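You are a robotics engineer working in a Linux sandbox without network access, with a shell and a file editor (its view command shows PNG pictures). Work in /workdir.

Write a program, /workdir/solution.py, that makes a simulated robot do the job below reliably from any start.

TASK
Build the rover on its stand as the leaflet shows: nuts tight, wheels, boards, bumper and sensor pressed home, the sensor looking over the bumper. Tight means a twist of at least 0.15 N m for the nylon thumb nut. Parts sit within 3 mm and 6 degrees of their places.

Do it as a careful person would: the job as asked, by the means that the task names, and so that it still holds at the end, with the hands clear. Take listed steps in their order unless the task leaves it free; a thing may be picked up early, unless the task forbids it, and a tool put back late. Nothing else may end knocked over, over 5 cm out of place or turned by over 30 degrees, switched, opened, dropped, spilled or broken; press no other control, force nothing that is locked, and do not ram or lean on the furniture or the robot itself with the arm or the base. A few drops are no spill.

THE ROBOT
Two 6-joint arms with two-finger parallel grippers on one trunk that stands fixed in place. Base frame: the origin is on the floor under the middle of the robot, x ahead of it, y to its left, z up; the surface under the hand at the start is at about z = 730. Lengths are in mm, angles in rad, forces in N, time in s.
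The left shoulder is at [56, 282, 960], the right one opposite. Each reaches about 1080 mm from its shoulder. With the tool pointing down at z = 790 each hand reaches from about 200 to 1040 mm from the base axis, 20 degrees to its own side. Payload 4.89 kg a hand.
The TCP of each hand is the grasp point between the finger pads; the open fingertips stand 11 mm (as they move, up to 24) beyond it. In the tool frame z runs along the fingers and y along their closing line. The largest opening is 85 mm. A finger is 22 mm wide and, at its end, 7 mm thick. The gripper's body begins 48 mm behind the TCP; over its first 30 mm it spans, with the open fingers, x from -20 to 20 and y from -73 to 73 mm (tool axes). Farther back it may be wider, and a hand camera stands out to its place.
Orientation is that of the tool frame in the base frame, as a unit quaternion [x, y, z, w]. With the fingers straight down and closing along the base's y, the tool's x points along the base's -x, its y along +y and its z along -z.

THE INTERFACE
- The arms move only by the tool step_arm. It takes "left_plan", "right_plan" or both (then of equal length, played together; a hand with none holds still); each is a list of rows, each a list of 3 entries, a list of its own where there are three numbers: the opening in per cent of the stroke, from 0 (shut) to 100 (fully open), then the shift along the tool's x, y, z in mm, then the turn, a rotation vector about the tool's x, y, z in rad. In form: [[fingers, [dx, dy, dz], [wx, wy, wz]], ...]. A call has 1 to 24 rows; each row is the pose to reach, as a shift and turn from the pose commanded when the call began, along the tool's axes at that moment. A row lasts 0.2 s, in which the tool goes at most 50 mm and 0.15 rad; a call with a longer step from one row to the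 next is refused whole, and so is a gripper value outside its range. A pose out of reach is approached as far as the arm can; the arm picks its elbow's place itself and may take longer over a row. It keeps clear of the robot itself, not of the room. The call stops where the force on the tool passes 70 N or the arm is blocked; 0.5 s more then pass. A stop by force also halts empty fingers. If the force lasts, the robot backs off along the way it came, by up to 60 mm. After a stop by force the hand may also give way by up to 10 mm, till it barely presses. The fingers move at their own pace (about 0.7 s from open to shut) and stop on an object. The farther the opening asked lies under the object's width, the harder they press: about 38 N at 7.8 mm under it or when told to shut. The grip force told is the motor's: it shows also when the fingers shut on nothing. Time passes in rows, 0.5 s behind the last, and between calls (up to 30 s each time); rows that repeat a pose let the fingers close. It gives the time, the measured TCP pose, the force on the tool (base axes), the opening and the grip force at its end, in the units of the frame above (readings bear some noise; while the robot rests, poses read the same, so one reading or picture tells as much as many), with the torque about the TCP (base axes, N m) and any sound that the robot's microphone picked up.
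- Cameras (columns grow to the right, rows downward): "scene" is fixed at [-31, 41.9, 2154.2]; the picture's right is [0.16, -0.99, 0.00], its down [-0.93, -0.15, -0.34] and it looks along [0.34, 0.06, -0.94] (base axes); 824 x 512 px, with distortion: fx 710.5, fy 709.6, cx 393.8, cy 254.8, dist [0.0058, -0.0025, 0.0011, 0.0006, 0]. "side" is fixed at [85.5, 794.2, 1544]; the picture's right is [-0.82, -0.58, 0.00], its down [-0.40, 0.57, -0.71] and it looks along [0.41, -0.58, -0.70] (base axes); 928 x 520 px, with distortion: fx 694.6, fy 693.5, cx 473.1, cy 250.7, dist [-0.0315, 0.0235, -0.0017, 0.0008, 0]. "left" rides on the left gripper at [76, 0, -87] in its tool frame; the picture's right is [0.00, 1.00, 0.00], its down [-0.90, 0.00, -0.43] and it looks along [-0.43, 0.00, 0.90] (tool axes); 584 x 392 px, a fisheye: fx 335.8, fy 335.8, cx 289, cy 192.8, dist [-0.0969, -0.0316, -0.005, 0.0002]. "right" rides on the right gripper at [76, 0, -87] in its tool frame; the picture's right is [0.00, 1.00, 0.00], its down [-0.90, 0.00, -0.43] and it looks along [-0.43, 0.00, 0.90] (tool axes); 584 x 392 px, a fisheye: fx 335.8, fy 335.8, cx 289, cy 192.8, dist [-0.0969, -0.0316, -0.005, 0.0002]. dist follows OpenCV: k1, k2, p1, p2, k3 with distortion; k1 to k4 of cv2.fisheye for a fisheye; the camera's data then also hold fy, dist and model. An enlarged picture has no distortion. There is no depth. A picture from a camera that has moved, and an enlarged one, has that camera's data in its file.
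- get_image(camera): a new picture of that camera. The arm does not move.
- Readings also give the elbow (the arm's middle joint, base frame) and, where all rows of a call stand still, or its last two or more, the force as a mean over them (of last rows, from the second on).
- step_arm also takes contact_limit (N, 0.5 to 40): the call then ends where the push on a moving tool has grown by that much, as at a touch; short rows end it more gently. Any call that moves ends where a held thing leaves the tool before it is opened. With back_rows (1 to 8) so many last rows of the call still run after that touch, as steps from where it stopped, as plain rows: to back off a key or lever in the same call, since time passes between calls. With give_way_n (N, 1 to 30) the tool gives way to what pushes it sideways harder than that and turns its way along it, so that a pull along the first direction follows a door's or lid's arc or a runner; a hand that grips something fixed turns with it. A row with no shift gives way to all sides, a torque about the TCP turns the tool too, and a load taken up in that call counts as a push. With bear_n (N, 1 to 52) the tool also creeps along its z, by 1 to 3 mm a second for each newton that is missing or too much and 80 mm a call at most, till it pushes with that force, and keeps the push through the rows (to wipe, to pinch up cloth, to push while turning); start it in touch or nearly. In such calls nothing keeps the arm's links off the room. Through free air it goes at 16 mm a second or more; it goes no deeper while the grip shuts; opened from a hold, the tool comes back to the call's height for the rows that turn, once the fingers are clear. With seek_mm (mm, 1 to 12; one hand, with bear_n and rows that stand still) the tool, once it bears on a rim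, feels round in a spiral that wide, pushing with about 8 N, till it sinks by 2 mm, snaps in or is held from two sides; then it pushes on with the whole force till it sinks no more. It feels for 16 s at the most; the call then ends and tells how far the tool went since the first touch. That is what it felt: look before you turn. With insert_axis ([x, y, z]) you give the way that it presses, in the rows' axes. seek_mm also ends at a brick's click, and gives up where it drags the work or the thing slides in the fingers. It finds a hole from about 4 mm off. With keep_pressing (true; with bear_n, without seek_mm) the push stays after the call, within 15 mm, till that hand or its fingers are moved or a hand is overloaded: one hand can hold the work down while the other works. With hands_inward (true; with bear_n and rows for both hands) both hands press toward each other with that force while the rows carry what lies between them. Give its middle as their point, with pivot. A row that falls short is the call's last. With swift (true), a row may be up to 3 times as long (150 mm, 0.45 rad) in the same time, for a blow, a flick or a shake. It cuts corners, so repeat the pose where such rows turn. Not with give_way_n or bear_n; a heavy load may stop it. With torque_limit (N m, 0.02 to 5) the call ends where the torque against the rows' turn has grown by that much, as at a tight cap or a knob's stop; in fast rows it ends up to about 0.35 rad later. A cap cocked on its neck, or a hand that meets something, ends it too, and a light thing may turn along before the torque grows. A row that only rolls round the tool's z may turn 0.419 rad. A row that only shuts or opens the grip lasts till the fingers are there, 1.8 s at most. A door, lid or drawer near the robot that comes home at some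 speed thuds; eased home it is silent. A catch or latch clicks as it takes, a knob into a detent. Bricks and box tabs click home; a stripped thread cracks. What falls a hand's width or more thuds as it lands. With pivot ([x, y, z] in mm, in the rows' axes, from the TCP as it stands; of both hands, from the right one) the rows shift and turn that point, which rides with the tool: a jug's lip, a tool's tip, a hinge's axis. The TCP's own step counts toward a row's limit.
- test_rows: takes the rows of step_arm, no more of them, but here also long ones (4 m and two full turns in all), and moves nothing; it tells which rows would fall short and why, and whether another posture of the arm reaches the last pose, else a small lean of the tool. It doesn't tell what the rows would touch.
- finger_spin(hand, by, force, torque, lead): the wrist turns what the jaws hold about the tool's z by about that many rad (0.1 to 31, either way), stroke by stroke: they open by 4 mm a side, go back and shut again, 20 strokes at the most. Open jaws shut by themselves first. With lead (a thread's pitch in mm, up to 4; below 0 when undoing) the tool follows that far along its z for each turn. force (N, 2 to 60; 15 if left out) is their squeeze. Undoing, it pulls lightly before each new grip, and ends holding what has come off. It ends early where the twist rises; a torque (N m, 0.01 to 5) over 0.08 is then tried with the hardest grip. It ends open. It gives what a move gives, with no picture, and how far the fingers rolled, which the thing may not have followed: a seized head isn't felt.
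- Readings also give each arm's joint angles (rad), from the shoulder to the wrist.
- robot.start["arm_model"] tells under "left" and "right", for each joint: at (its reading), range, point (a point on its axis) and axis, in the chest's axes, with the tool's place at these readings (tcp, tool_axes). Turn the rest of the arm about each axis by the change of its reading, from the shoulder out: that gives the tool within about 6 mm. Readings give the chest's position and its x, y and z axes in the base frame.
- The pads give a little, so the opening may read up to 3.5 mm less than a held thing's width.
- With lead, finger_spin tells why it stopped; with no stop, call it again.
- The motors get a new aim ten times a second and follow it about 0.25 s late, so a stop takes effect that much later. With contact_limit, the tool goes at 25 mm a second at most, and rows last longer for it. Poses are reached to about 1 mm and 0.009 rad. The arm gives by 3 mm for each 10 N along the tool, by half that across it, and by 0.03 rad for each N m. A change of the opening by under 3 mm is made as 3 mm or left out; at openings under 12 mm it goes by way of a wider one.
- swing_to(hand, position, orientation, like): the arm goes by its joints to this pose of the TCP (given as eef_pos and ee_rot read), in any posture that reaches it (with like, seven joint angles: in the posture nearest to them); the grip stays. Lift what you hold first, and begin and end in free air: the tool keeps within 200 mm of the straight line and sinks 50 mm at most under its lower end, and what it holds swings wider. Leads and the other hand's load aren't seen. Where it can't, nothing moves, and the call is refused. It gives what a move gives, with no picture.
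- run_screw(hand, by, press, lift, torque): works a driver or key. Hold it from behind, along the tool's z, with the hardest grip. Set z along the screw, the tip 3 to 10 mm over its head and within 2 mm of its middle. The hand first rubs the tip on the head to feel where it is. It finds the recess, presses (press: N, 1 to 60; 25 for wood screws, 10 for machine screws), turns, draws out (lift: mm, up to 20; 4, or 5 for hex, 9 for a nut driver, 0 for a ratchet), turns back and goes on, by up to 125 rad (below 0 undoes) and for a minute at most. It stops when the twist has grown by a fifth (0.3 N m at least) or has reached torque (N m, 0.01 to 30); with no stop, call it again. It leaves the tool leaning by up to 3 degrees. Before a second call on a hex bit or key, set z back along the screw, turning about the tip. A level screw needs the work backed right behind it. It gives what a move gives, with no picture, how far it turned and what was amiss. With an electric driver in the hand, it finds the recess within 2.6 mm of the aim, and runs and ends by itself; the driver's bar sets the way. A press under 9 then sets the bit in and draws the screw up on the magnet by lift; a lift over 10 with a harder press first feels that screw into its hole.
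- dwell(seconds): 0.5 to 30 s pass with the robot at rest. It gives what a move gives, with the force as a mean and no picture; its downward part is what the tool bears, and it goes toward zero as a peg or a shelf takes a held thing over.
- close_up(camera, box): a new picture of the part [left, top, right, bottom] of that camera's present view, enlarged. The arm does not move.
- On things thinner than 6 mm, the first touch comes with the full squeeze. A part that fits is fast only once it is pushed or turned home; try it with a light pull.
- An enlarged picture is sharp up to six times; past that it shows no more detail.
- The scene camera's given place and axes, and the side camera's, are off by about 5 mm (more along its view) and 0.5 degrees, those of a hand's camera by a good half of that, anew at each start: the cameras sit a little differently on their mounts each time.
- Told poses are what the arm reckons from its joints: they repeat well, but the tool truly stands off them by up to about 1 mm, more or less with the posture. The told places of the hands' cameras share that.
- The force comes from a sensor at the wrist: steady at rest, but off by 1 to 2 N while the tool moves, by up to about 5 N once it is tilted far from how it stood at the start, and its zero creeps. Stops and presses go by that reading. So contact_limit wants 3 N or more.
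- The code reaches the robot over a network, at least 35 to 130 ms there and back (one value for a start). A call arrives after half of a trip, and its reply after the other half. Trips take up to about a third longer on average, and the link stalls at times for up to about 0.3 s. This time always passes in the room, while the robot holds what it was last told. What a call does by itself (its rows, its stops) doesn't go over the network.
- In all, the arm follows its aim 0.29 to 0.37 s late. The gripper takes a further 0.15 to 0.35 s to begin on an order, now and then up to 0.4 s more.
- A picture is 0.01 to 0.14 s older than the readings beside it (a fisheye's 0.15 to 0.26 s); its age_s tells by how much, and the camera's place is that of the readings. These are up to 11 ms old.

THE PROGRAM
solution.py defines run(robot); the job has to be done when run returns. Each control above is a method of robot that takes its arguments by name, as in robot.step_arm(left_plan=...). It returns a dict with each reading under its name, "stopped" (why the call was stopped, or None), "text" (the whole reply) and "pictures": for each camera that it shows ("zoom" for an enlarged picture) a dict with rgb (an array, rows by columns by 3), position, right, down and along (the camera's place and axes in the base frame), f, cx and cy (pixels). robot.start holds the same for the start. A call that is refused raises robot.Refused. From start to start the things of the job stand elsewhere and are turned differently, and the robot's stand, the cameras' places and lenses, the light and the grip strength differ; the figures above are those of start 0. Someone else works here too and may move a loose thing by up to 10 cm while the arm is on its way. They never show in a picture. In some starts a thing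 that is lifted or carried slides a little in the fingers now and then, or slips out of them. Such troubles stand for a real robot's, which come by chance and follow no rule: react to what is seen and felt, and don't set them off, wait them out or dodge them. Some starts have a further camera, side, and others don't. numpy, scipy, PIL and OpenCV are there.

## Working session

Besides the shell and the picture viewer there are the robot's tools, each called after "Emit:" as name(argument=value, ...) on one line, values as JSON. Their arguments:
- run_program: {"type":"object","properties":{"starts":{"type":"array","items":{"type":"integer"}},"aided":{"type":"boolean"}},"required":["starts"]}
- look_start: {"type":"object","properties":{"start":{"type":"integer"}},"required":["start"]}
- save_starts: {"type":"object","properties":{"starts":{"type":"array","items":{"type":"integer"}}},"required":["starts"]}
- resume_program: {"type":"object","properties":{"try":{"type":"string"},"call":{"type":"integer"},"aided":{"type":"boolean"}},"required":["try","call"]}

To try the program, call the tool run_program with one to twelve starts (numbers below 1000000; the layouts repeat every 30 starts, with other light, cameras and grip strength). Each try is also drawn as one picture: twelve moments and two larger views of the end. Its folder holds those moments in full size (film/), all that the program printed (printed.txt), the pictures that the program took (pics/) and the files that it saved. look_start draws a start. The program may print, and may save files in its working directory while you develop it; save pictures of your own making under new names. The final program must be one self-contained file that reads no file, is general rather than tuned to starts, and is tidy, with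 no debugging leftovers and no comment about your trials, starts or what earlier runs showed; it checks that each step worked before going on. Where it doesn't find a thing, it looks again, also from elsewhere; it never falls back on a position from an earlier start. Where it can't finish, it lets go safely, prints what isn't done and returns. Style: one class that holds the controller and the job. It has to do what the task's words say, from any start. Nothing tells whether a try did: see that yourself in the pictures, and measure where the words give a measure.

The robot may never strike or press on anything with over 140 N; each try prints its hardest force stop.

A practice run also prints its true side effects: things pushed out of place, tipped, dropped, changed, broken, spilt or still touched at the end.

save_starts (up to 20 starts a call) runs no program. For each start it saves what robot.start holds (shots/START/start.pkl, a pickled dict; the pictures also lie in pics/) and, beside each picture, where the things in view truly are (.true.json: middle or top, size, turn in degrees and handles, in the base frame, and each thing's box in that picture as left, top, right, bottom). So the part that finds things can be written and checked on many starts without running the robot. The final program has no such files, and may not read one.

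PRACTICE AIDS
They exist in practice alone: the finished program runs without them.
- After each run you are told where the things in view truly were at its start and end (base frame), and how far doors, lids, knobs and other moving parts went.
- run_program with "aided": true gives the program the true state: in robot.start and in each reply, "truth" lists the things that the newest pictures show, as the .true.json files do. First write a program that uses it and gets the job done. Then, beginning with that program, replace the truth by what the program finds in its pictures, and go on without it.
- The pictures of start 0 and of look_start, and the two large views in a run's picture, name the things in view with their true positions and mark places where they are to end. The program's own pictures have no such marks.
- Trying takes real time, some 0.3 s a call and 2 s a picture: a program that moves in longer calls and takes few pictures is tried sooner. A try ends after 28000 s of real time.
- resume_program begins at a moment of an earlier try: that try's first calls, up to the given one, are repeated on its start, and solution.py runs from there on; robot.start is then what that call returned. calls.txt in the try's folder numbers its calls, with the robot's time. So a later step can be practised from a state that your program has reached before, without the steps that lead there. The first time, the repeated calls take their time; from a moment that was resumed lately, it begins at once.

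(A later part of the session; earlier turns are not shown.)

Emit:
run_program(starts=[20,21,22,23])

```text
start 20: the program ran to its end; ended at 1496 s after 649 calls; force stops 0; side effects: none; picture: runs/019_start20/film.png
truly, at the start (base frame, mm): battery pack middle [639.0, -153.0, 751.0], turned 113.0 degrees; gear motor middle [589.0, 218.0, 757.0], turned -89.0 degrees; gear motor middle [531.0, 313.0, 754.0], turned -121.0 degrees; gear motor middle [892.0, 307.0, 752.0], turned 119.0 degrees; gear motor middle [629.0, 358.0, 757.0], turned 41.0 degrees; top deck middle [758.0, 190.0, 749.0], turned -92.0 degrees; head servo middle [764.0, 87.0, 758.0], turned 96.0 degrees; rover wheel middle [596.0, -260.0, 751.0], turned -179.0 degrees; rover wheel middle [623.0, -332.0, 751.0], turned -90.0 degrees; rover wheel middle [903.0, -337.0, 740.0], turned 22.0 degrees; rover wheel middle [815.0, -259.0, 751.0], turned 177.0 degrees; nylon thumb nut middle [767.0, 408.0, 741.0], turned 9.0 degrees; nylon thumb nut middle [576.0, 113.0, 748.0], turned 132.0 degrees; drive controller middle [806.0, -335.0, 748.0], turned -90.0 degrees; motor driver board middle [779.0, -125.0, 752.0], turned 179.0 degrees; remote receiver middle [710.0, -294.0, 750.0], turned 73.0 degrees
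truly, at the end (base frame, mm): battery pack middle [562.0, 101.0, 764.0], turned -24.0 degrees; gear motor middle [496.0, 83.0, 762.0], turned 66.0 degrees; gear motor middle [532.0, 161.0, 760.0], turned -114.0 degrees; gear motor middle [592.0, 41.0, 771.0], turned 66.0 degrees; gear motor middle [627.0, 119.0, 769.0], turned -115.0 degrees; top deck middle [561.0, 101.0, 785.0], turned 156.0 degrees; head servo middle [617.0, 295.0, 758.0], turned 95.0 degrees; rover wheel middle [651.0, 131.0, 770.0], turned -116.0 degrees; rover wheel middle [526.0, 187.0, 758.0], turned 69.0 degrees; rover wheel middle [599.0, 15.0, 773.0], turned -112.0 degrees; rover wheel middle [473.0, 70.0, 761.0], turned -105.0 degrees; nylon thumb nut middle [609.0, 186.0, 766.0], turned -38.0 degrees; nylon thumb nut middle [590.0, 168.0, 784.0], turned 146.0 degrees; drive controller middle [806.0, -335.0, 748.0], turned -90.0 degrees; motor driver board middle [644.0, -193.0, 752.0], turned 29.0 degrees; remote receiver middle [710.0, -294.0, 750.0], turned 73.0 degrees
Trouble: the nut doesn't come tight
Trouble: the nut has been moved
Trouble: the nut has been moved
Trouble: the nut has been moved
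Trouble: the nut has been moved
Trouble: what looked like the nut is something else
Trouble: the nut has been moved
Trouble: the nut has been moved
Trouble: what looked like the nut is something else
Trouble: the nut has been moved
Trouble: the nut has been moved
Stopped: too much has gone wrong
Not done: nut, nut, controller, receiver, motor driver, servo, sensor, bumper

start 21: the program ran to its end; ended at 3699 s after 1681 calls; force stops 0; side effects: none; picture: runs/019_start21/film.png
truly, at the start (base frame, mm): battery pack middle [579.0, -255.0, 751.0], turned -86.0 degrees; gear motor middle [507.0, 232.0, 757.0], turned 146.0 degrees; gear motor middle [615.0, 256.0, 757.0], turned -101.0 degrees; gear motor middle [790.0, 97.0, 757.0], turned -96.0 degrees; gear motor middle [834.0, 191.0, 746.0], turned -86.0 degrees; top deck middle [607.0, 108.0, 749.0], turned 89.0 degrees; head servo middle [511.0, -238.0, 758.0], turned 160.0 degrees; rover wheel middle [574.0, -340.0, 751.0], turned -90.0 degrees; rover wheel middle [574.0, -432.0, 751.0], turned -90.0 degrees; rover wheel middle [666.0, -340.0, 751.0], turned -90.0 degrees; rover wheel middle [696.0, -441.0, 751.0], turned -84.0 degrees; nylon thumb nut middle [759.0, 281.0, 748.0], turned -125.0 degrees; nylon thumb nut middle [715.0, 2.0, 748.0], turned 99.0 degrees; drive controller middle [734.0, -354.0, 748.0], turned 117.0 degrees; motor driver board middle [817.0, -389.0, 752.0], turned 20.0 degrees; remote receiver middle [668.0, -274.0, 750.0], turned 119.0 degrees
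truly, at the end (base frame, mm): battery pack middle [703.0, -107.0, 784.0], turned -93.0 degrees; gear motor middle [663.0, -53.0, 785.0], turned -3.0 degrees; gear motor middle [749.0, -58.0, 785.0], turned 177.0 degrees; gear motor middle [743.0, -163.0, 785.0], turned 177.0 degrees; gear motor middle [657.0, -158.0, 785.0], turned -3.0 degrees; top deck middle [704.0, -107.0, 805.0], turned -93.0 degrees; head servo middle [664.0, -105.0, 817.0], turned -93.0 degrees; rover wheel middle [643.0, -35.0, 785.0], turned -3.0 degrees; rover wheel middle [763.0, -180.0, 785.0], turned 177.0 degrees; rover wheel middle [635.0, -173.0, 785.0], turned -3.0 degrees; rover wheel middle [770.0, -42.0, 785.0], turned 177.0 degrees; nylon thumb nut middle [631.0, -104.0, 807.0], turned -80.0 degrees; nylon thumb nut middle [775.0, -112.0, 807.0], turned 91.0 degrees; drive controller middle [708.0, -107.0, 806.0], turned -93.0 degrees; motor driver board middle [750.0, -80.0, 811.0], turned -93.0 degrees; remote receiver middle [749.0, -141.0, 809.0], turned -94.0 degrees
Trouble: injected drop of the motor
Trouble: the motor isn't where it was
Trouble: the motor has been moved
Trouble: injected drop of the deck
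Trouble: the rover isn't where it was
Trouble: the nut has been moved
Trouble: injected drop of the nut
Trouble: injected drop of the receiver
Trouble: the receiver has been moved
Trouble: the receiver has been moved
Trouble: injected drop of the motor driver
Trouble: injected drop of the servo
Trouble: the servo has been moved
Trouble: the servo has been moved
Trouble: the servo has been moved
Trouble: the servo has been moved
Trouble: injected drop of the sensor
Trouble: the bumper has been moved
Trouble: the bumper has been moved
Trouble: the bumper has been moved
Trouble: the bumper has been moved
Trouble: the bumper has been moved
Trouble: the bumper has been moved
Trouble: the fingers didn't close on the bumper
Trouble: the bumper has been moved
Trouble: the bumper has been moved
Trouble: the bumper has been moved
Trouble: the bumper has been moved
Stopped: too much has gone wrong
Not done: bumper

start 22: the program ran to its end; ended at 1798 s after 751 calls; force stops 0; side effects: none; picture: runs/019_start22/film.png
truly, at the start (base frame, mm): battery pack middle [481.0, -107.0, 751.0], turned -16.0 degrees; gear motor middle [627.0, 418.0, 752.0], turned 53.0 degrees; gear motor middle [447.0, 332.0, 757.0], turned -103.0 degrees; gear motor middle [751.0, 343.0, 757.0], turned -8.0 degrees; gear motor middle [541.0, 323.0, 757.0], turned 23.0 degrees; top deck middle [658.0, 190.0, 749.0], turned -92.0 degrees; head servo middle [459.0, 101.0, 758.0], turned 165.0 degrees; rover wheel middle [513.0, -200.0, 751.0], turned 60.0 degrees; rover wheel middle [477.0, -329.0, 751.0], turned -74.0 degrees; rover wheel middle [615.0, -240.0, 751.0], turned -90.0 degrees; rover wheel middle [779.0, -298.0, 748.0], turned 151.0 degrees; nylon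 thumb nut middle [565.0, 397.0, 737.0], turned 104.0 degrees; nylon thumb nut middle [680.0, 83.0, 748.0], turned -117.0 degrees; drive controller middle [691.0, -278.0, 748.0], turned 116.0 degrees; motor driver board middle [618.0, -327.0, 752.0], turned -72.0 degrees; remote receiver middle [551.0, -334.0, 750.0], turned 104.0 degrees
truly, at the end (base frame, mm): battery pack middle [641.0, -13.0, 784.0], turned 91.0 degrees; gear motor middle [598.0, 39.0, 785.0], turned 1.0 degrees; gear motor middle [599.0, -67.0, 785.0], turned 1.0 degrees; gear motor middle [684.0, 40.0, 785.0], turned -179.0 degrees; gear motor middle [685.0, -65.0, 785.0], turned -180.0 degrees; top deck middle [642.0, -13.0, 805.0], turned -89.0 degrees; head servo middle [459.0, 101.0, 758.0], turned 165.0 degrees; rover wheel middle [578.0, -83.0, 785.0], turned -179.0 degrees; rover wheel middle [704.0, 57.0, 785.0], turned -178.0 degrees; rover wheel middle [577.0, 55.0, 785.0], turned -176.0 degrees; rover wheel middle [706.0, -82.0, 785.0], turned 0.0 degrees; nylon thumb nut middle [714.0, -12.0, 807.0], turned -22.0 degrees; nylon thumb nut middle [570.0, -14.0, 807.0], turned 79.0 degrees; drive controller middle [646.0, -13.0, 806.0], turned -89.0 degrees; motor driver board middle [682.0, -5.0, 812.0], turned -111.0 degrees; remote receiver middle [690.0, -43.0, 809.0], turned -89.0 degrees
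Trouble: the battery isn't where it was
Trouble: the battery has been moved
Trouble: injected drop of the controller
Trouble: injected drop of the motor driver
Trouble: there is no way to hold the motor driver
Trouble: there is no way to hold the motor driver
Trouble: there is no way to hold the motor driver
Trouble: there is no way to hold the motor driver
Trouble: there is no way to hold the motor driver
Trouble: there is no way to hold the motor driver
Trouble: there is no way to hold the motor driver
Trouble: there is no way to hold the motor driver
Trouble: there is no way to hold the motor driver
Trouble: there is no way to hold the motor driver
Stopped: too much has gone wrong
Not done: motor driver, servo, sensor, bumper

start 23: the program ran to its end; ended at 655 s after 320 calls; force stops 0; side effects: none; picture: runs/019_start23/film.png
truly, at the start (base frame, mm): battery pack middle [478.0, -105.0, 751.0], turned -86.0 degrees; gear motor middle [613.0, 407.0, 757.0], turned 59.0 degrees; gear motor middle [554.0, 419.0, 757.0], turned 79.0 degrees; gear motor middle [421.0, 301.0, 757.0], turned 107.0 degrees; gear motor middle [738.0, 380.0, 752.0], turned 118.0 degrees; top deck middle [608.0, 240.0, 749.0], turned -92.0 degrees; head servo middle [418.0, 154.0, 758.0], turned 141.0 degrees; rover wheel middle [472.0, -218.0, 751.0], turned 41.0 degrees; rover wheel middle [726.0, -266.0, 749.0], turned -108.0 degrees; rover wheel middle [565.0, -190.0, 751.0], turned -90.0 degrees; rover wheel middle [565.0, -282.0, 751.0], turned -90.0 degrees; nylon thumb nut middle [396.0, 365.0, 748.0], turned 89.0 degrees; nylon thumb nut middle [371.0, 105.0, 741.0], turned 84.0 degrees; drive controller middle [426.0, -291.0, 748.0], turned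 10.0 degrees; motor driver board middle [489.0, -296.0, 752.0], turned -172.0 degrees; remote receiver middle [640.0, -126.0, 750.0], turned 118.0 degrees
truly, at the end (base frame, mm): battery pack middle [590.0, 35.0, 784.0], turned -90.0 degrees; gear motor middle [613.0, 407.0, 757.0], turned 59.0 degrees; gear motor middle [554.0, 419.0, 757.0], turned 79.0 degrees; gear motor middle [546.0, 88.0, 785.0], turned 0.0 degrees; gear motor middle [738.0, 380.0, 752.0], turned 118.0 degrees; top deck middle [608.0, 240.0, 749.0], turned -92.0 degrees; head servo middle [418.0, 154.0, 758.0], turned 141.0 degrees; rover wheel middle [472.0, -218.0, 751.0], turned 41.0 degrees; rover wheel middle [726.0, -266.0, 749.0], turned -108.0 degrees; rover wheel middle [565.0, -190.0, 751.0], turned -90.0 degrees; rover wheel middle [565.0, -282.0, 751.0], turned -90.0 degrees; nylon thumb nut middle [396.0, 365.0, 748.0], turned 89.0 degrees; nylon thumb nut middle [371.0, 105.0, 741.0], turned 84.0 degrees; drive controller middle [426.0, -291.0, 748.0], turned 10.0 degrees; motor driver board middle [489.0, -296.0, 752.0], turned -172.0 degrees; remote receiver middle [640.0, -126.0, 750.0], turned 118.0 degrees
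Trouble: injected drop of the battery
Trouble: the fingers didn't close on the motor
Trouble: the fingers didn't close on the motor
Trouble: the fingers didn't close on the motor
Trouble: the fingers didn't close on the motor
Trouble: the fingers didn't close on the motor
Trouble: the fingers didn't close on the motor
Trouble: the fingers didn't close on the motor
Trouble: the fingers didn't close on the motor
Trouble: the fingers didn't close on the motor
Trouble: the fingers didn't close on the motor
Trouble: the fingers didn't close on the motor
Stopped: too much has gone wrong
Not done: motor, motor, motor, wheel, wheel, wheel, wheel, deck, nut, nut, controller, receiver, motor driver, servo, sensor, bumper
```

```bash
cd /workdir; s=20; n=$(grep -n "PLAN nut.*spot" runs/019_start$s/trace.txt | head -1 | cut -d: -f1); tail -n +$n runs/019_start$s/trace.txt | grep -v "host" | cut -c1-200 | head -75
```

```text
[441 932] PLAN nut left cost 0.00 w 22.60 rooms 4.00 4.00 spot [669.19 -14.41 800.58] z [ 0.  0. -1.] [-0.  0. -1.] tip [0.  0.  2.5]
[444 942] hover nut 0.77 0.85 [-0.06 -0.   -0.    0.    0.    0.  ]
[446 947] gripped 22.40 22.60 32.60 [0.0, 0.1, -0.4]
[452 959] load 0.90 1 2 [-0.75 -0.48 -1.44  0.03  1.15  0.  ]
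[452 959] rover 0.92 [ 0.02 -0.16 -1.24  0.01 -0.03  0.08]
[452 959] off [  0.49  -0.35 -32.13  -0.34   0.86  -0.03]
[455 963] load 0.94 0 2 [ 0.08  0.09 -0.02  0.   -0.01 -0.  ]
[455 963] rover 0.92 [ 0.   -0.17 -0.22  0.   -0.01  0.  ]
[455 963] off [ -0.31   0.24 -14.07  -0.02   0.18   0.31]
[457 968] in 5.07 [ 0.59 -0.06 -5.07  0.36 -0.11 -0.03] [-0.1  0.2  0.6]
[458 970] pressed 8  0.10 [-1.9  1.3  8.1]
[462 974] rover 0.92 [-0.05  0.04  0.23 -0.   -0.01 -0.02]
[462 974] nut [0.26 0.87 0.87 0.87 0.87] [-2.03  5.92  5.96  5.97  5.98]
[464 976] finger_spin {'hand': 'left', 'by': 12.5, 'torque': 0.23, 'lead': 1.0} {'fingers rolled': 12.497, 'strokes': 5}
[464 1027] spun [ 0.31 -0.07  0.07  0.3   0.39 -3.82] 34.00
[466 1028] rover 0.94 [ 0.37  0.71 -0.14  0.   -0.01 -0.44]
[466 1028] nut [0.19 0.84 0.85 0.85 0.85] [-2.89  5.44  5.48  5.49  5.52]
[468 1030] finger_spin {'hand': 'left', 'by': 12.5, 'torque': 0.23, 'lead': 1.0} {'fingers rolled': 12.497, 'strokes': 5}
[468 1082] spun [ 0.67 -0.31 -0.09  0.06  0.36 -4.2 ] 34.00
[470 1083] rover 0.93 [ 0.22  0.82  0.01  0.   -0.01 -0.85]
[470 1083] nut [0.81 0.82 0.81 0.8  0.69] [3.19 3.55 3.59 3.72 4.4 ]
[472 1084] finger_spin {'hand': 'left', 'by': 12.5, 'torque': 0.23, 'lead': 1.0} {'fingers rolled': 12.497, 'strokes': 5}
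[472 1136] spun [ 0.6   0.78 -0.29 -0.4   0.27 -4.45] 34.00
[474 1137] rover 0.93 [-0.21 -0.33  0.12  0.   -0.01 -0.56]
[474 1137] nut [0.91 0.91 0.91 0.78 0.36] [1.56 1.57 1.6  2.47 5.83]
[476 1139] finger_spin {'hand': 'left', 'by': 12.5, 'torque': 0.23, 'lead': 1.0} {'stopped': 'the grip shut on nothing', 'fingers rolled': 0.489, 'strokes': 1}
[476 1165] spun [  0.71   0.25  -3.27  -0.24   0.28 163.15] 0.00
[478 1166] rover 0.88 [-0.1   0.46  0.24 -0.01 -0.    0.34]
[478 1166] nut [0.17 0.14 0.71 0.74 0.74] [-0.61 -0.3   8.42  8.66  8.76]
[480 1168] finger_spin {'hand': 'left', 'by': 12.5, 'torque': 0.23, 'lead': 1.0} {'stopped': 'the jaws are shut, and hold nothing'}
[480 1170] spun [ 1.   -0.1  -3.04 -0.11 -0.04  0.  ] 0.00
[482 1171] rover 0.88 [ 0.04  0.27  0.1  -0.01 -0.    0.  ]
[482 1171] nut [0.38 0.17 0.72 0.75 0.76] [-1.39 -0.66  8.57  8.66  8.71]
[484 1173] finger_spin {'hand': 'left', 'by': 12.5, 'torque': 0.23, 'lead': 1.0} {'stopped': 'the jaws are shut, and hold nothing'}
[484 1175] spun [ 0.93  0.16 -2.94 -0.11 -0.04 -0.  ] 0.00
[486 1176] rover 0.88 [-0.05 -0.01  0.02 -0.01 -0.    0.01]
[486 1176] nut [0.28 0.17 0.66 0.7  0.7 ] [-1.24 -0.65  8.52  8.7   8.73]
[488 1178] finger_spin {'hand': 'left', 'by': 12.5, 'torque': 0.23, 'lead': 1.0} {'stopped': 'the jaws are shut, and hold nothing'}
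[488 1180] spun [ 1.68  0.05 -2.93  0.28  0.24 -0.  ] 0.00
[488 1180] TROUBLE the nut doesn't come tight
[488 1180] CHECKPOINT move cpu 166 wall 1291
[491 1184] CHECKPOINT move cpu 166 wall 1296
[501 1202] reconsider nut [0.65 0.38 0.66 0.42 0.27 0.64 0.29 0.3 ] [78. 26. 79. 26. -6. 76. -3. -1.] [  0.96  -0.41  -5.48  -2.39  -1.45 176.92] tilt 0.06
[501 1202] PLAN nut left cost 0.09 w 22.60 rooms 4.00 4.00 shift [616.   188.   741.27] z [ 0. -0. -1.] [ 0. -0. -1.] tip [0. 0. 4.]
[505 1215] hover nut 0.57 0.59 [-0.04  0.08  0.1  -0.15  0.48 -0.  ]
[507 1220] gripped 22.40 22.60 33.20 [0.3, -1.5, 0.9]
[513 1231] load 0.69 1 28 [-3.34 -0.3   1.33 -0.05 -3.7  -0.  ]
[517 1238] CHECKPOINT move cpu 171 wall 1356
[520 1251] gone nut 0.09
[520 1251] TROUBLE the nut has been moved
[520 1251] CHECKPOINT move cpu 179 wall 1371
[522 1254] CHECKPOINT move cpu 179 wall 1372
[528 1262] found nut 0.48 [563.33 273.87 752.87] up [-0.01 -1.   -0.  ]
[528 1262] CHECKPOINT move cpu 181 wall 1379
[531 1271] gone nut 0.27
[531 1271] TROUBLE the nut has been moved
[531 1271] CHECKPOINT move cpu 187 wall 1389
[533 1274] CHECKPOINT move cpu 187 wall 1390
[539 1281] found nut 0.52 [560.75 312.91 752.87] up [-0. -1. -0.]
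[539 1281] CHECKPOINT move cpu 189 wall 1397
[542 1290] gone nut 0.23
[542 1290] TROUBLE the nut has been moved
[542 1290] CHECKPOINT move cpu 194 wall 1408
[544 1293] CHECKPOINT move cpu 194 wall 1411
[550 1300] found nut 0.52 [556.55 279.94 752.21] up [ 1.    0.01 -0.05]
[550 1300] CHECKPOINT move cpu 196 wall 1421
[559 1317] reconsider nut [0.66 0.45 0.66 0.66 0.44 0.66 0.43 0.42] [84. 34. 84. 84. 33. 84. 31. 27.] [   0.34   -0.41   -0.     30.16 -177.12   -0.  ] tilt 90.00
[559 1317] PLAN nut left cost 3.30 w 22.60 rooms 4.00 2.00 shift [616.   188.   741.27] z [ 0.07 -0.87 -0.5 ] [ 0.43  0.25 -0.87] tip [3.75 0.   5.49]
[562 1328] hover nut 0.55 0.49 [-0.11 -0.2   0.01 -0.   -0.    0.12]
[564 1333] gripped 22.80 22.60 33.00 [1.5, 1.7, -0.2]
[568 1340] load 0.71 14 15 [-2.61  1.38  3.64 -0.04 -0.25  0.02]
[572 1347] CHECKPOINT move cpu 207 wall 1473
[575 1359] gone nut 0.07
[575 1359] found nut 0.54 [612.19 187.52 748.27] up [-0. -0.  1.]
[575 1359] TROUBLE the nut has been moved
```

```bash
cd /workdir; awk -F'[][ ]' '$2>=85' runs/019_start23/trace.txt | grep -v "host\|rover" | cut -c1-200 | head -52; echo; grep -A22 "INJECTED motor dr" runs/019_start22/trace.txt | cut -c1-200
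```

```text
[85 174] gripped 37.80 38.00 28.40 [-0.2, -0.2, 0.1]
[89 181] TROUBLE injected drop of the battery
[89 181] CHECKPOINT move cpu 59 wall 239
[92 185] CHECKPOINT move cpu 59 wall 241
[96 193] found battery 0.81 [561.28   5.23 795.53] up [-0.01  0.03  1.  ]
[96 193] CHECKPOINT move cpu 61 wall 247
[106 211] reconsider battery [0.79 0.39 0.78 0.31 0.34 0.43 0.45 0.43 0.3 ] [377.  66. 373.   6.  35.  97. 115. 102.   3.] [ 0.31 -1.82 -3.01 -3.94  0.11 -0.07] tilt 5.75
[106 211] PLAN battery right cost 0.04 w 38.00 rooms 4.00 4.00 shift [ 444.   -140.    741.27] z [ 0.   -0.1  -0.99] [ 0. -0. -1.] tip [0.  0.  2.2]
[109 221] hover battery 0.78 0.94 [ 0.01 -0.05  0.11 -0.04 -0.18  0.04]
[111 225] gripped 37.80 38.00 28.70 [0.4, 0.0, -0.2]
[115 232] load 0.95 0 2 [ 0.22  0.28 -0.52  0.02  0.04 -0.13]
[120 242] CHECKPOINT move cpu 69 wall 283
[129 257] reconsider battery [0.78 0.34 0.77 0.77 0.76 0.78 0.78 0.78 0.77] [398.  29. 393. 392. 388. 398. 398. 398. 393.] [ 0.17  0.44 -0.53  0.59  0.55  0.05] tilt 0.76
[129 257] PLAN battery right cost 0.20 w 38.00 rooms 4.00 4.00 spot [587.97  35.04 773.77] z [-0.01  0.01 -1.  ] [ 0. -0. -1.] tip [0.  0.  8.2]
[132 268] hover battery 0.79 0.97 [-0.   -0.05 -1.26 -0.3   0.03 -0.04]
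[134 274] gripped 37.80 38.00 28.40 [0.0, -0.3, -0.4]
[139 282] load 0.95 0 2 [-0.37 -0.18 -0.48 -0.05 -0.05  0.01]
[139 282] off [ -0.16  -0.55 -26.38  -0.18   0.14   0.25]
[142 286] load 0.97 0 2 [ 0.12 -0.12 -0.08 -0.05  0.04  0.06]
[142 286] off [  0.46   0.41 -11.89  -0.22   0.12  -0.25]
[144 291] in 0.39 [-0.24 -0.29 -0.39  0.35  0.    0.09] [-1.6 -1.1  4.4]
[145 293] pressed 8  0.10 [-2.9 -1.7  9.1]
[150 298] check battery [1.04 0.99 0.99] [ 0.23 -0.03  0.1  -0.   -0.01  0.02]
[150 298] CHECKPOINT move cpu 80 wall 331
[154 312] PLAN motor left cost 3.64 w 64.00 rooms 4.00 2.00 spot [545.39  71.59 784.85] z [-0.83 -0.26 -0.5 ] [-0.   -0.5  -0.87] tip [ 0.    4.43 12.06]
[157 319] hover motor 0.77 0.92 [-0.97 -0.4   0.    0.   -0.    0.06]
[159 324] gripped 64.00 64.00 28.30 [-1.6, -4.6, 1.2]
[164 333] load 0.88 0 2 [-0.8  -0.8   0.16  0.05  0.07  0.03]
[164 333] off [  0.73   0.65 -31.04  -0.21  -0.16  -0.11]
[167 337] load 0.87 0 2 [-0.49  0.08  0.15  0.04  0.07 -0.03]
[167 337] off [ -0.07   0.35 -14.66   0.23  -0.05  -0.12]
[169 342] in 0.26 [-0.07 -0.35 -0.26 -0.1   0.1   0.42] [-0.8  0.1  4.6]
[170 344] pressed 8  0.10 [-1.   0.1  7.4]
[175 350] check motor [0.96 0.92 0.91] [ 0.18 -0.03  0.03 -0.01 -0.03 -0.1 ]
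[175 350] CHECKPOINT move cpu 91 wall 377
[178 359] PLAN motor left cost 4.63 w 64.00 rooms 4.00 2.00 spot [631.4   70.47 784.97] z [ 0.85 -0.16 -0.5 ] [-0.   -0.5  -0.87] tip [ 0.   -4.43 12.06]
[180 368] STOP None [3.88 3.49]
[182 370] hover motor 0.84 0.94 [ 0.71 -0.91  0.    0.    0.   -0.04]
[184 373] gripped 0.00 64.00 24.00 [3.1, 4.2, -3.4]
[185 375] TROUBLE the fingers didn't close on the motor
[185 375] CHECKPOINT move cpu 97 wall 397
[188 378] CHECKPOINT move cpu 97 wall 399
[191 389] PLAN motor left cost 4.62 w 64.00 rooms 4.00 2.00 spot [631.4   70.47 784.97] z [ 0.85 -0.16 -0.5 ] [-0.   -0.5  -0.87] tip [ 0.   -4.43 12.06]
[193 397] STOP None [2.71 3.09]
[195 398] hover motor 0.85 0.94 [ 0.02  0.24 -0.   -0.    0.    0.  ]
[197 401] gripped 0.00 64.00 23.30 [2.8, 4.1, -3.1]
[198 403] TROUBLE the fingers didn't close on the motor
[198 403] CHECKPOINT move cpu 103 wall 418
[201 406] CHECKPOINT move cpu 103 wall 420
[204 416] PLAN motor left cost 4.62 w 64.00 rooms 4.00 2.00 spot [631.4   70.47 784.97] z [ 0.85 -0.16 -0.5 ] [-0.   -0.5  -0.87] tip [ 0.   -4.43 12.06]
[206 423] STOP None [3.26 3.42]
[208 424] hover motor 0.85 0.94 [ 0.07 -0.11  0.    0.   -0.    0.01]

[608 1540] INJECTED motor driver [689.19  17.54 839.55] from rover [-42.28 -17.28  67.16]
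[608 1540] TROUBLE injected drop of the motor driver
[608 1540] CHECKPOINT move cpu 196 wall 1731
[611 1544] CHECKPOINT move cpu 196 wall 1735
[621 1566] found motor driver 0.67 [682.99  -4.27 811.74] up [-0.02  0.56  0.83]
[621 1566] CHECKPOINT move cpu 205 wall 1766
[630 1582] reconsider motor driver [0.7  0.25 0.4  0.66 0.7  0.42 0.39 0.46 0.63] [189. -23.  46. 175. 189.  57.  42.  70. 160.] [ 1.22 -0.62  1.25 -1.05 -6.58 -3.81] tilt 36.22
[630 1582] CHECKPOINT move cpu 208 wall 1782
[639 1597] reconsider motor driver [0.7  0.2  0.41 0.58 0.69 0.34 0.31 0.3  0.43] [193. -49.  51. 133. 187.  20.   5.   2.  57.] [-0.02  0.11  0.13 -0.12 -0.1  -0.01] tilt 36.17
[639 1597] TROUBLE there is no way to hold the motor driver
[639 1597] CHECKPOINT move cpu 214 wall 1798
[642 1605] CHECKPOINT move cpu 214 wall 1801
[651 1618] reconsider motor driver [0.65 0.2  0.42 0.52 0.66 0.33 0.32 0.45 0.35] [170. -48.  57. 105. 170.  15.   8.  66.  19.] [ 0.17  0.1  -0.02  0.77 -0.38  0.1 ] tilt 37.02
[651 1618] TROUBLE there is no way to hold the motor driver
[651 1618] CHECKPOINT move cpu 220 wall 1816
[654 1626] CHECKPOINT move cpu 220 wall 1820
[663 1640] reconsider motor driver [0.67 0.21 0.41 0.56 0.67 0.3  0.32 0.55 0.45] [176. -47.  49. 122. 175.   0.   8. 122.  62.] [-0.24 -0.22 -0.07 -0.7   0.45 -0.16] tilt 36.19
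[663 1640] TROUBLE there is no way to hold the motor driver
[663 1640] CHECKPOINT move cpu 227 wall 1836
[666 1648] CHECKPOINT move cpu 227 wall 1839
[675 1661] reconsider motor driver [0.68 0.2  0.41 0.65 0.67 0.34 0.33 0.33 0.32] [180. -51.  50. 170. 179.  16.  14.  12.  11.] [ 0.04  0.01  0.26 -0.01 -0.07  0.04] tilt 36.23
[675 1661] TROUBLE there is no way to hold the motor driver
[675 1661] CHECKPOINT move cpu 233 wall 1854
```

```bash
cd /workdir && ls && wc -l src/*.py && cat build.py ed.py && ls runs | tail -20
```

```text
P_chassis.pkl
P_deck.pkl
__pycache__
boot.py
build.py
colours.pkl
core.py
devfit.py
devmodels.py
devtail.py
devtruth.py
dv.py
ed.py
he0.pkl
he1.pkl
lib.py
mont.py
pics
runs
shots
solution.py
src
src_018
src_old
start0
survey0.py
sv.py
t1.py
t2.py
t3.py
t4.py
t5.py
t6.py
t7.py
t8.py
v
x1.py
x2.py
x3.py
xdrop.py
xlib.py
   176 src/a_geom.py
   118 src/b_parts.py
   181 src/c_edges.py
   246 src/d_find.py
   104 src/e_arm.py
   113 src/f_grasp.py
   198 src/g_arms.py
   173 src/h_look.py
   205 src/i_scan.py
   113 src/j_plan.py
   268 src/k_handle.py
   128 src/l_job.py
  2023 total
"""build.py [final] : concatenate src into solution.py (dev build has the trace lines and devtail)"""
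import glob,sys,re
final='final' in sys.argv
out=''
for f in sorted(glob.glob('/workdir/src/[a-z]_*.py')):
    t=open(f).read().rstrip('\n')+'\n'
    out+=('' if not out else '\n' if t.startswith('    ') else '\n\n')+t
if final:
    out=''.join(l for l in out.splitlines(True) if not l.rstrip().endswith('#dev'))
else:
    out+='\n\n'+open('/workdir/devtail.py').read()
    if len(sys.argv)>1 and sys.argv[1]!="lib": out+='\n\n'+open(sys.argv[1]).read()
open('/workdir/solution.py' if 'lib' not in sys.argv else '/workdir/lib.py','w').write(out)
compile(out,'s','exec'); print(len(out.splitlines()),'lines')
import re,glob
def sub(f,a,b,n=1):
    p=glob.glob(f'/workdir/src/{f}*.py')[0]; t=open(p).read()
    assert t.count(a)>=1,(f,a[:60]); assert n==0 or t.count(a)==n,(f,a[:60],t.count(a))
    open(p,'w').write(t.replace(a,b))
def method(f,name,new):
    """replace a whole def (method or function) by new text"""
    p=glob.glob(f'/workdir/src/{f}*.py')[0]; t=open(p).read()
    m=re.search(r'^( *)def '+name+r'\(',t,re.M); ind=m.group(1)
    e=re.search(r'\n+(?= {0,%d}\S)'%len(ind),t[m.end():])
    end=m.end()+e.start() if e else len(t.rstrip('\n'))
    new=new.strip('\n')
    open(p,'w').write(t[:m.start()]+new+t[end:] if new else t[:m.start()].rstrip('\n')+t[end:])
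010_start12
010_start13
010_start14
010_start15
011_start1
011_start12
012_start12
013_start12
014_start12
015_start12
016_start12
017_start12
018_start16
018_start17
018_start18
018_start19
019_start20
019_start21
019_start22
019_start23
```

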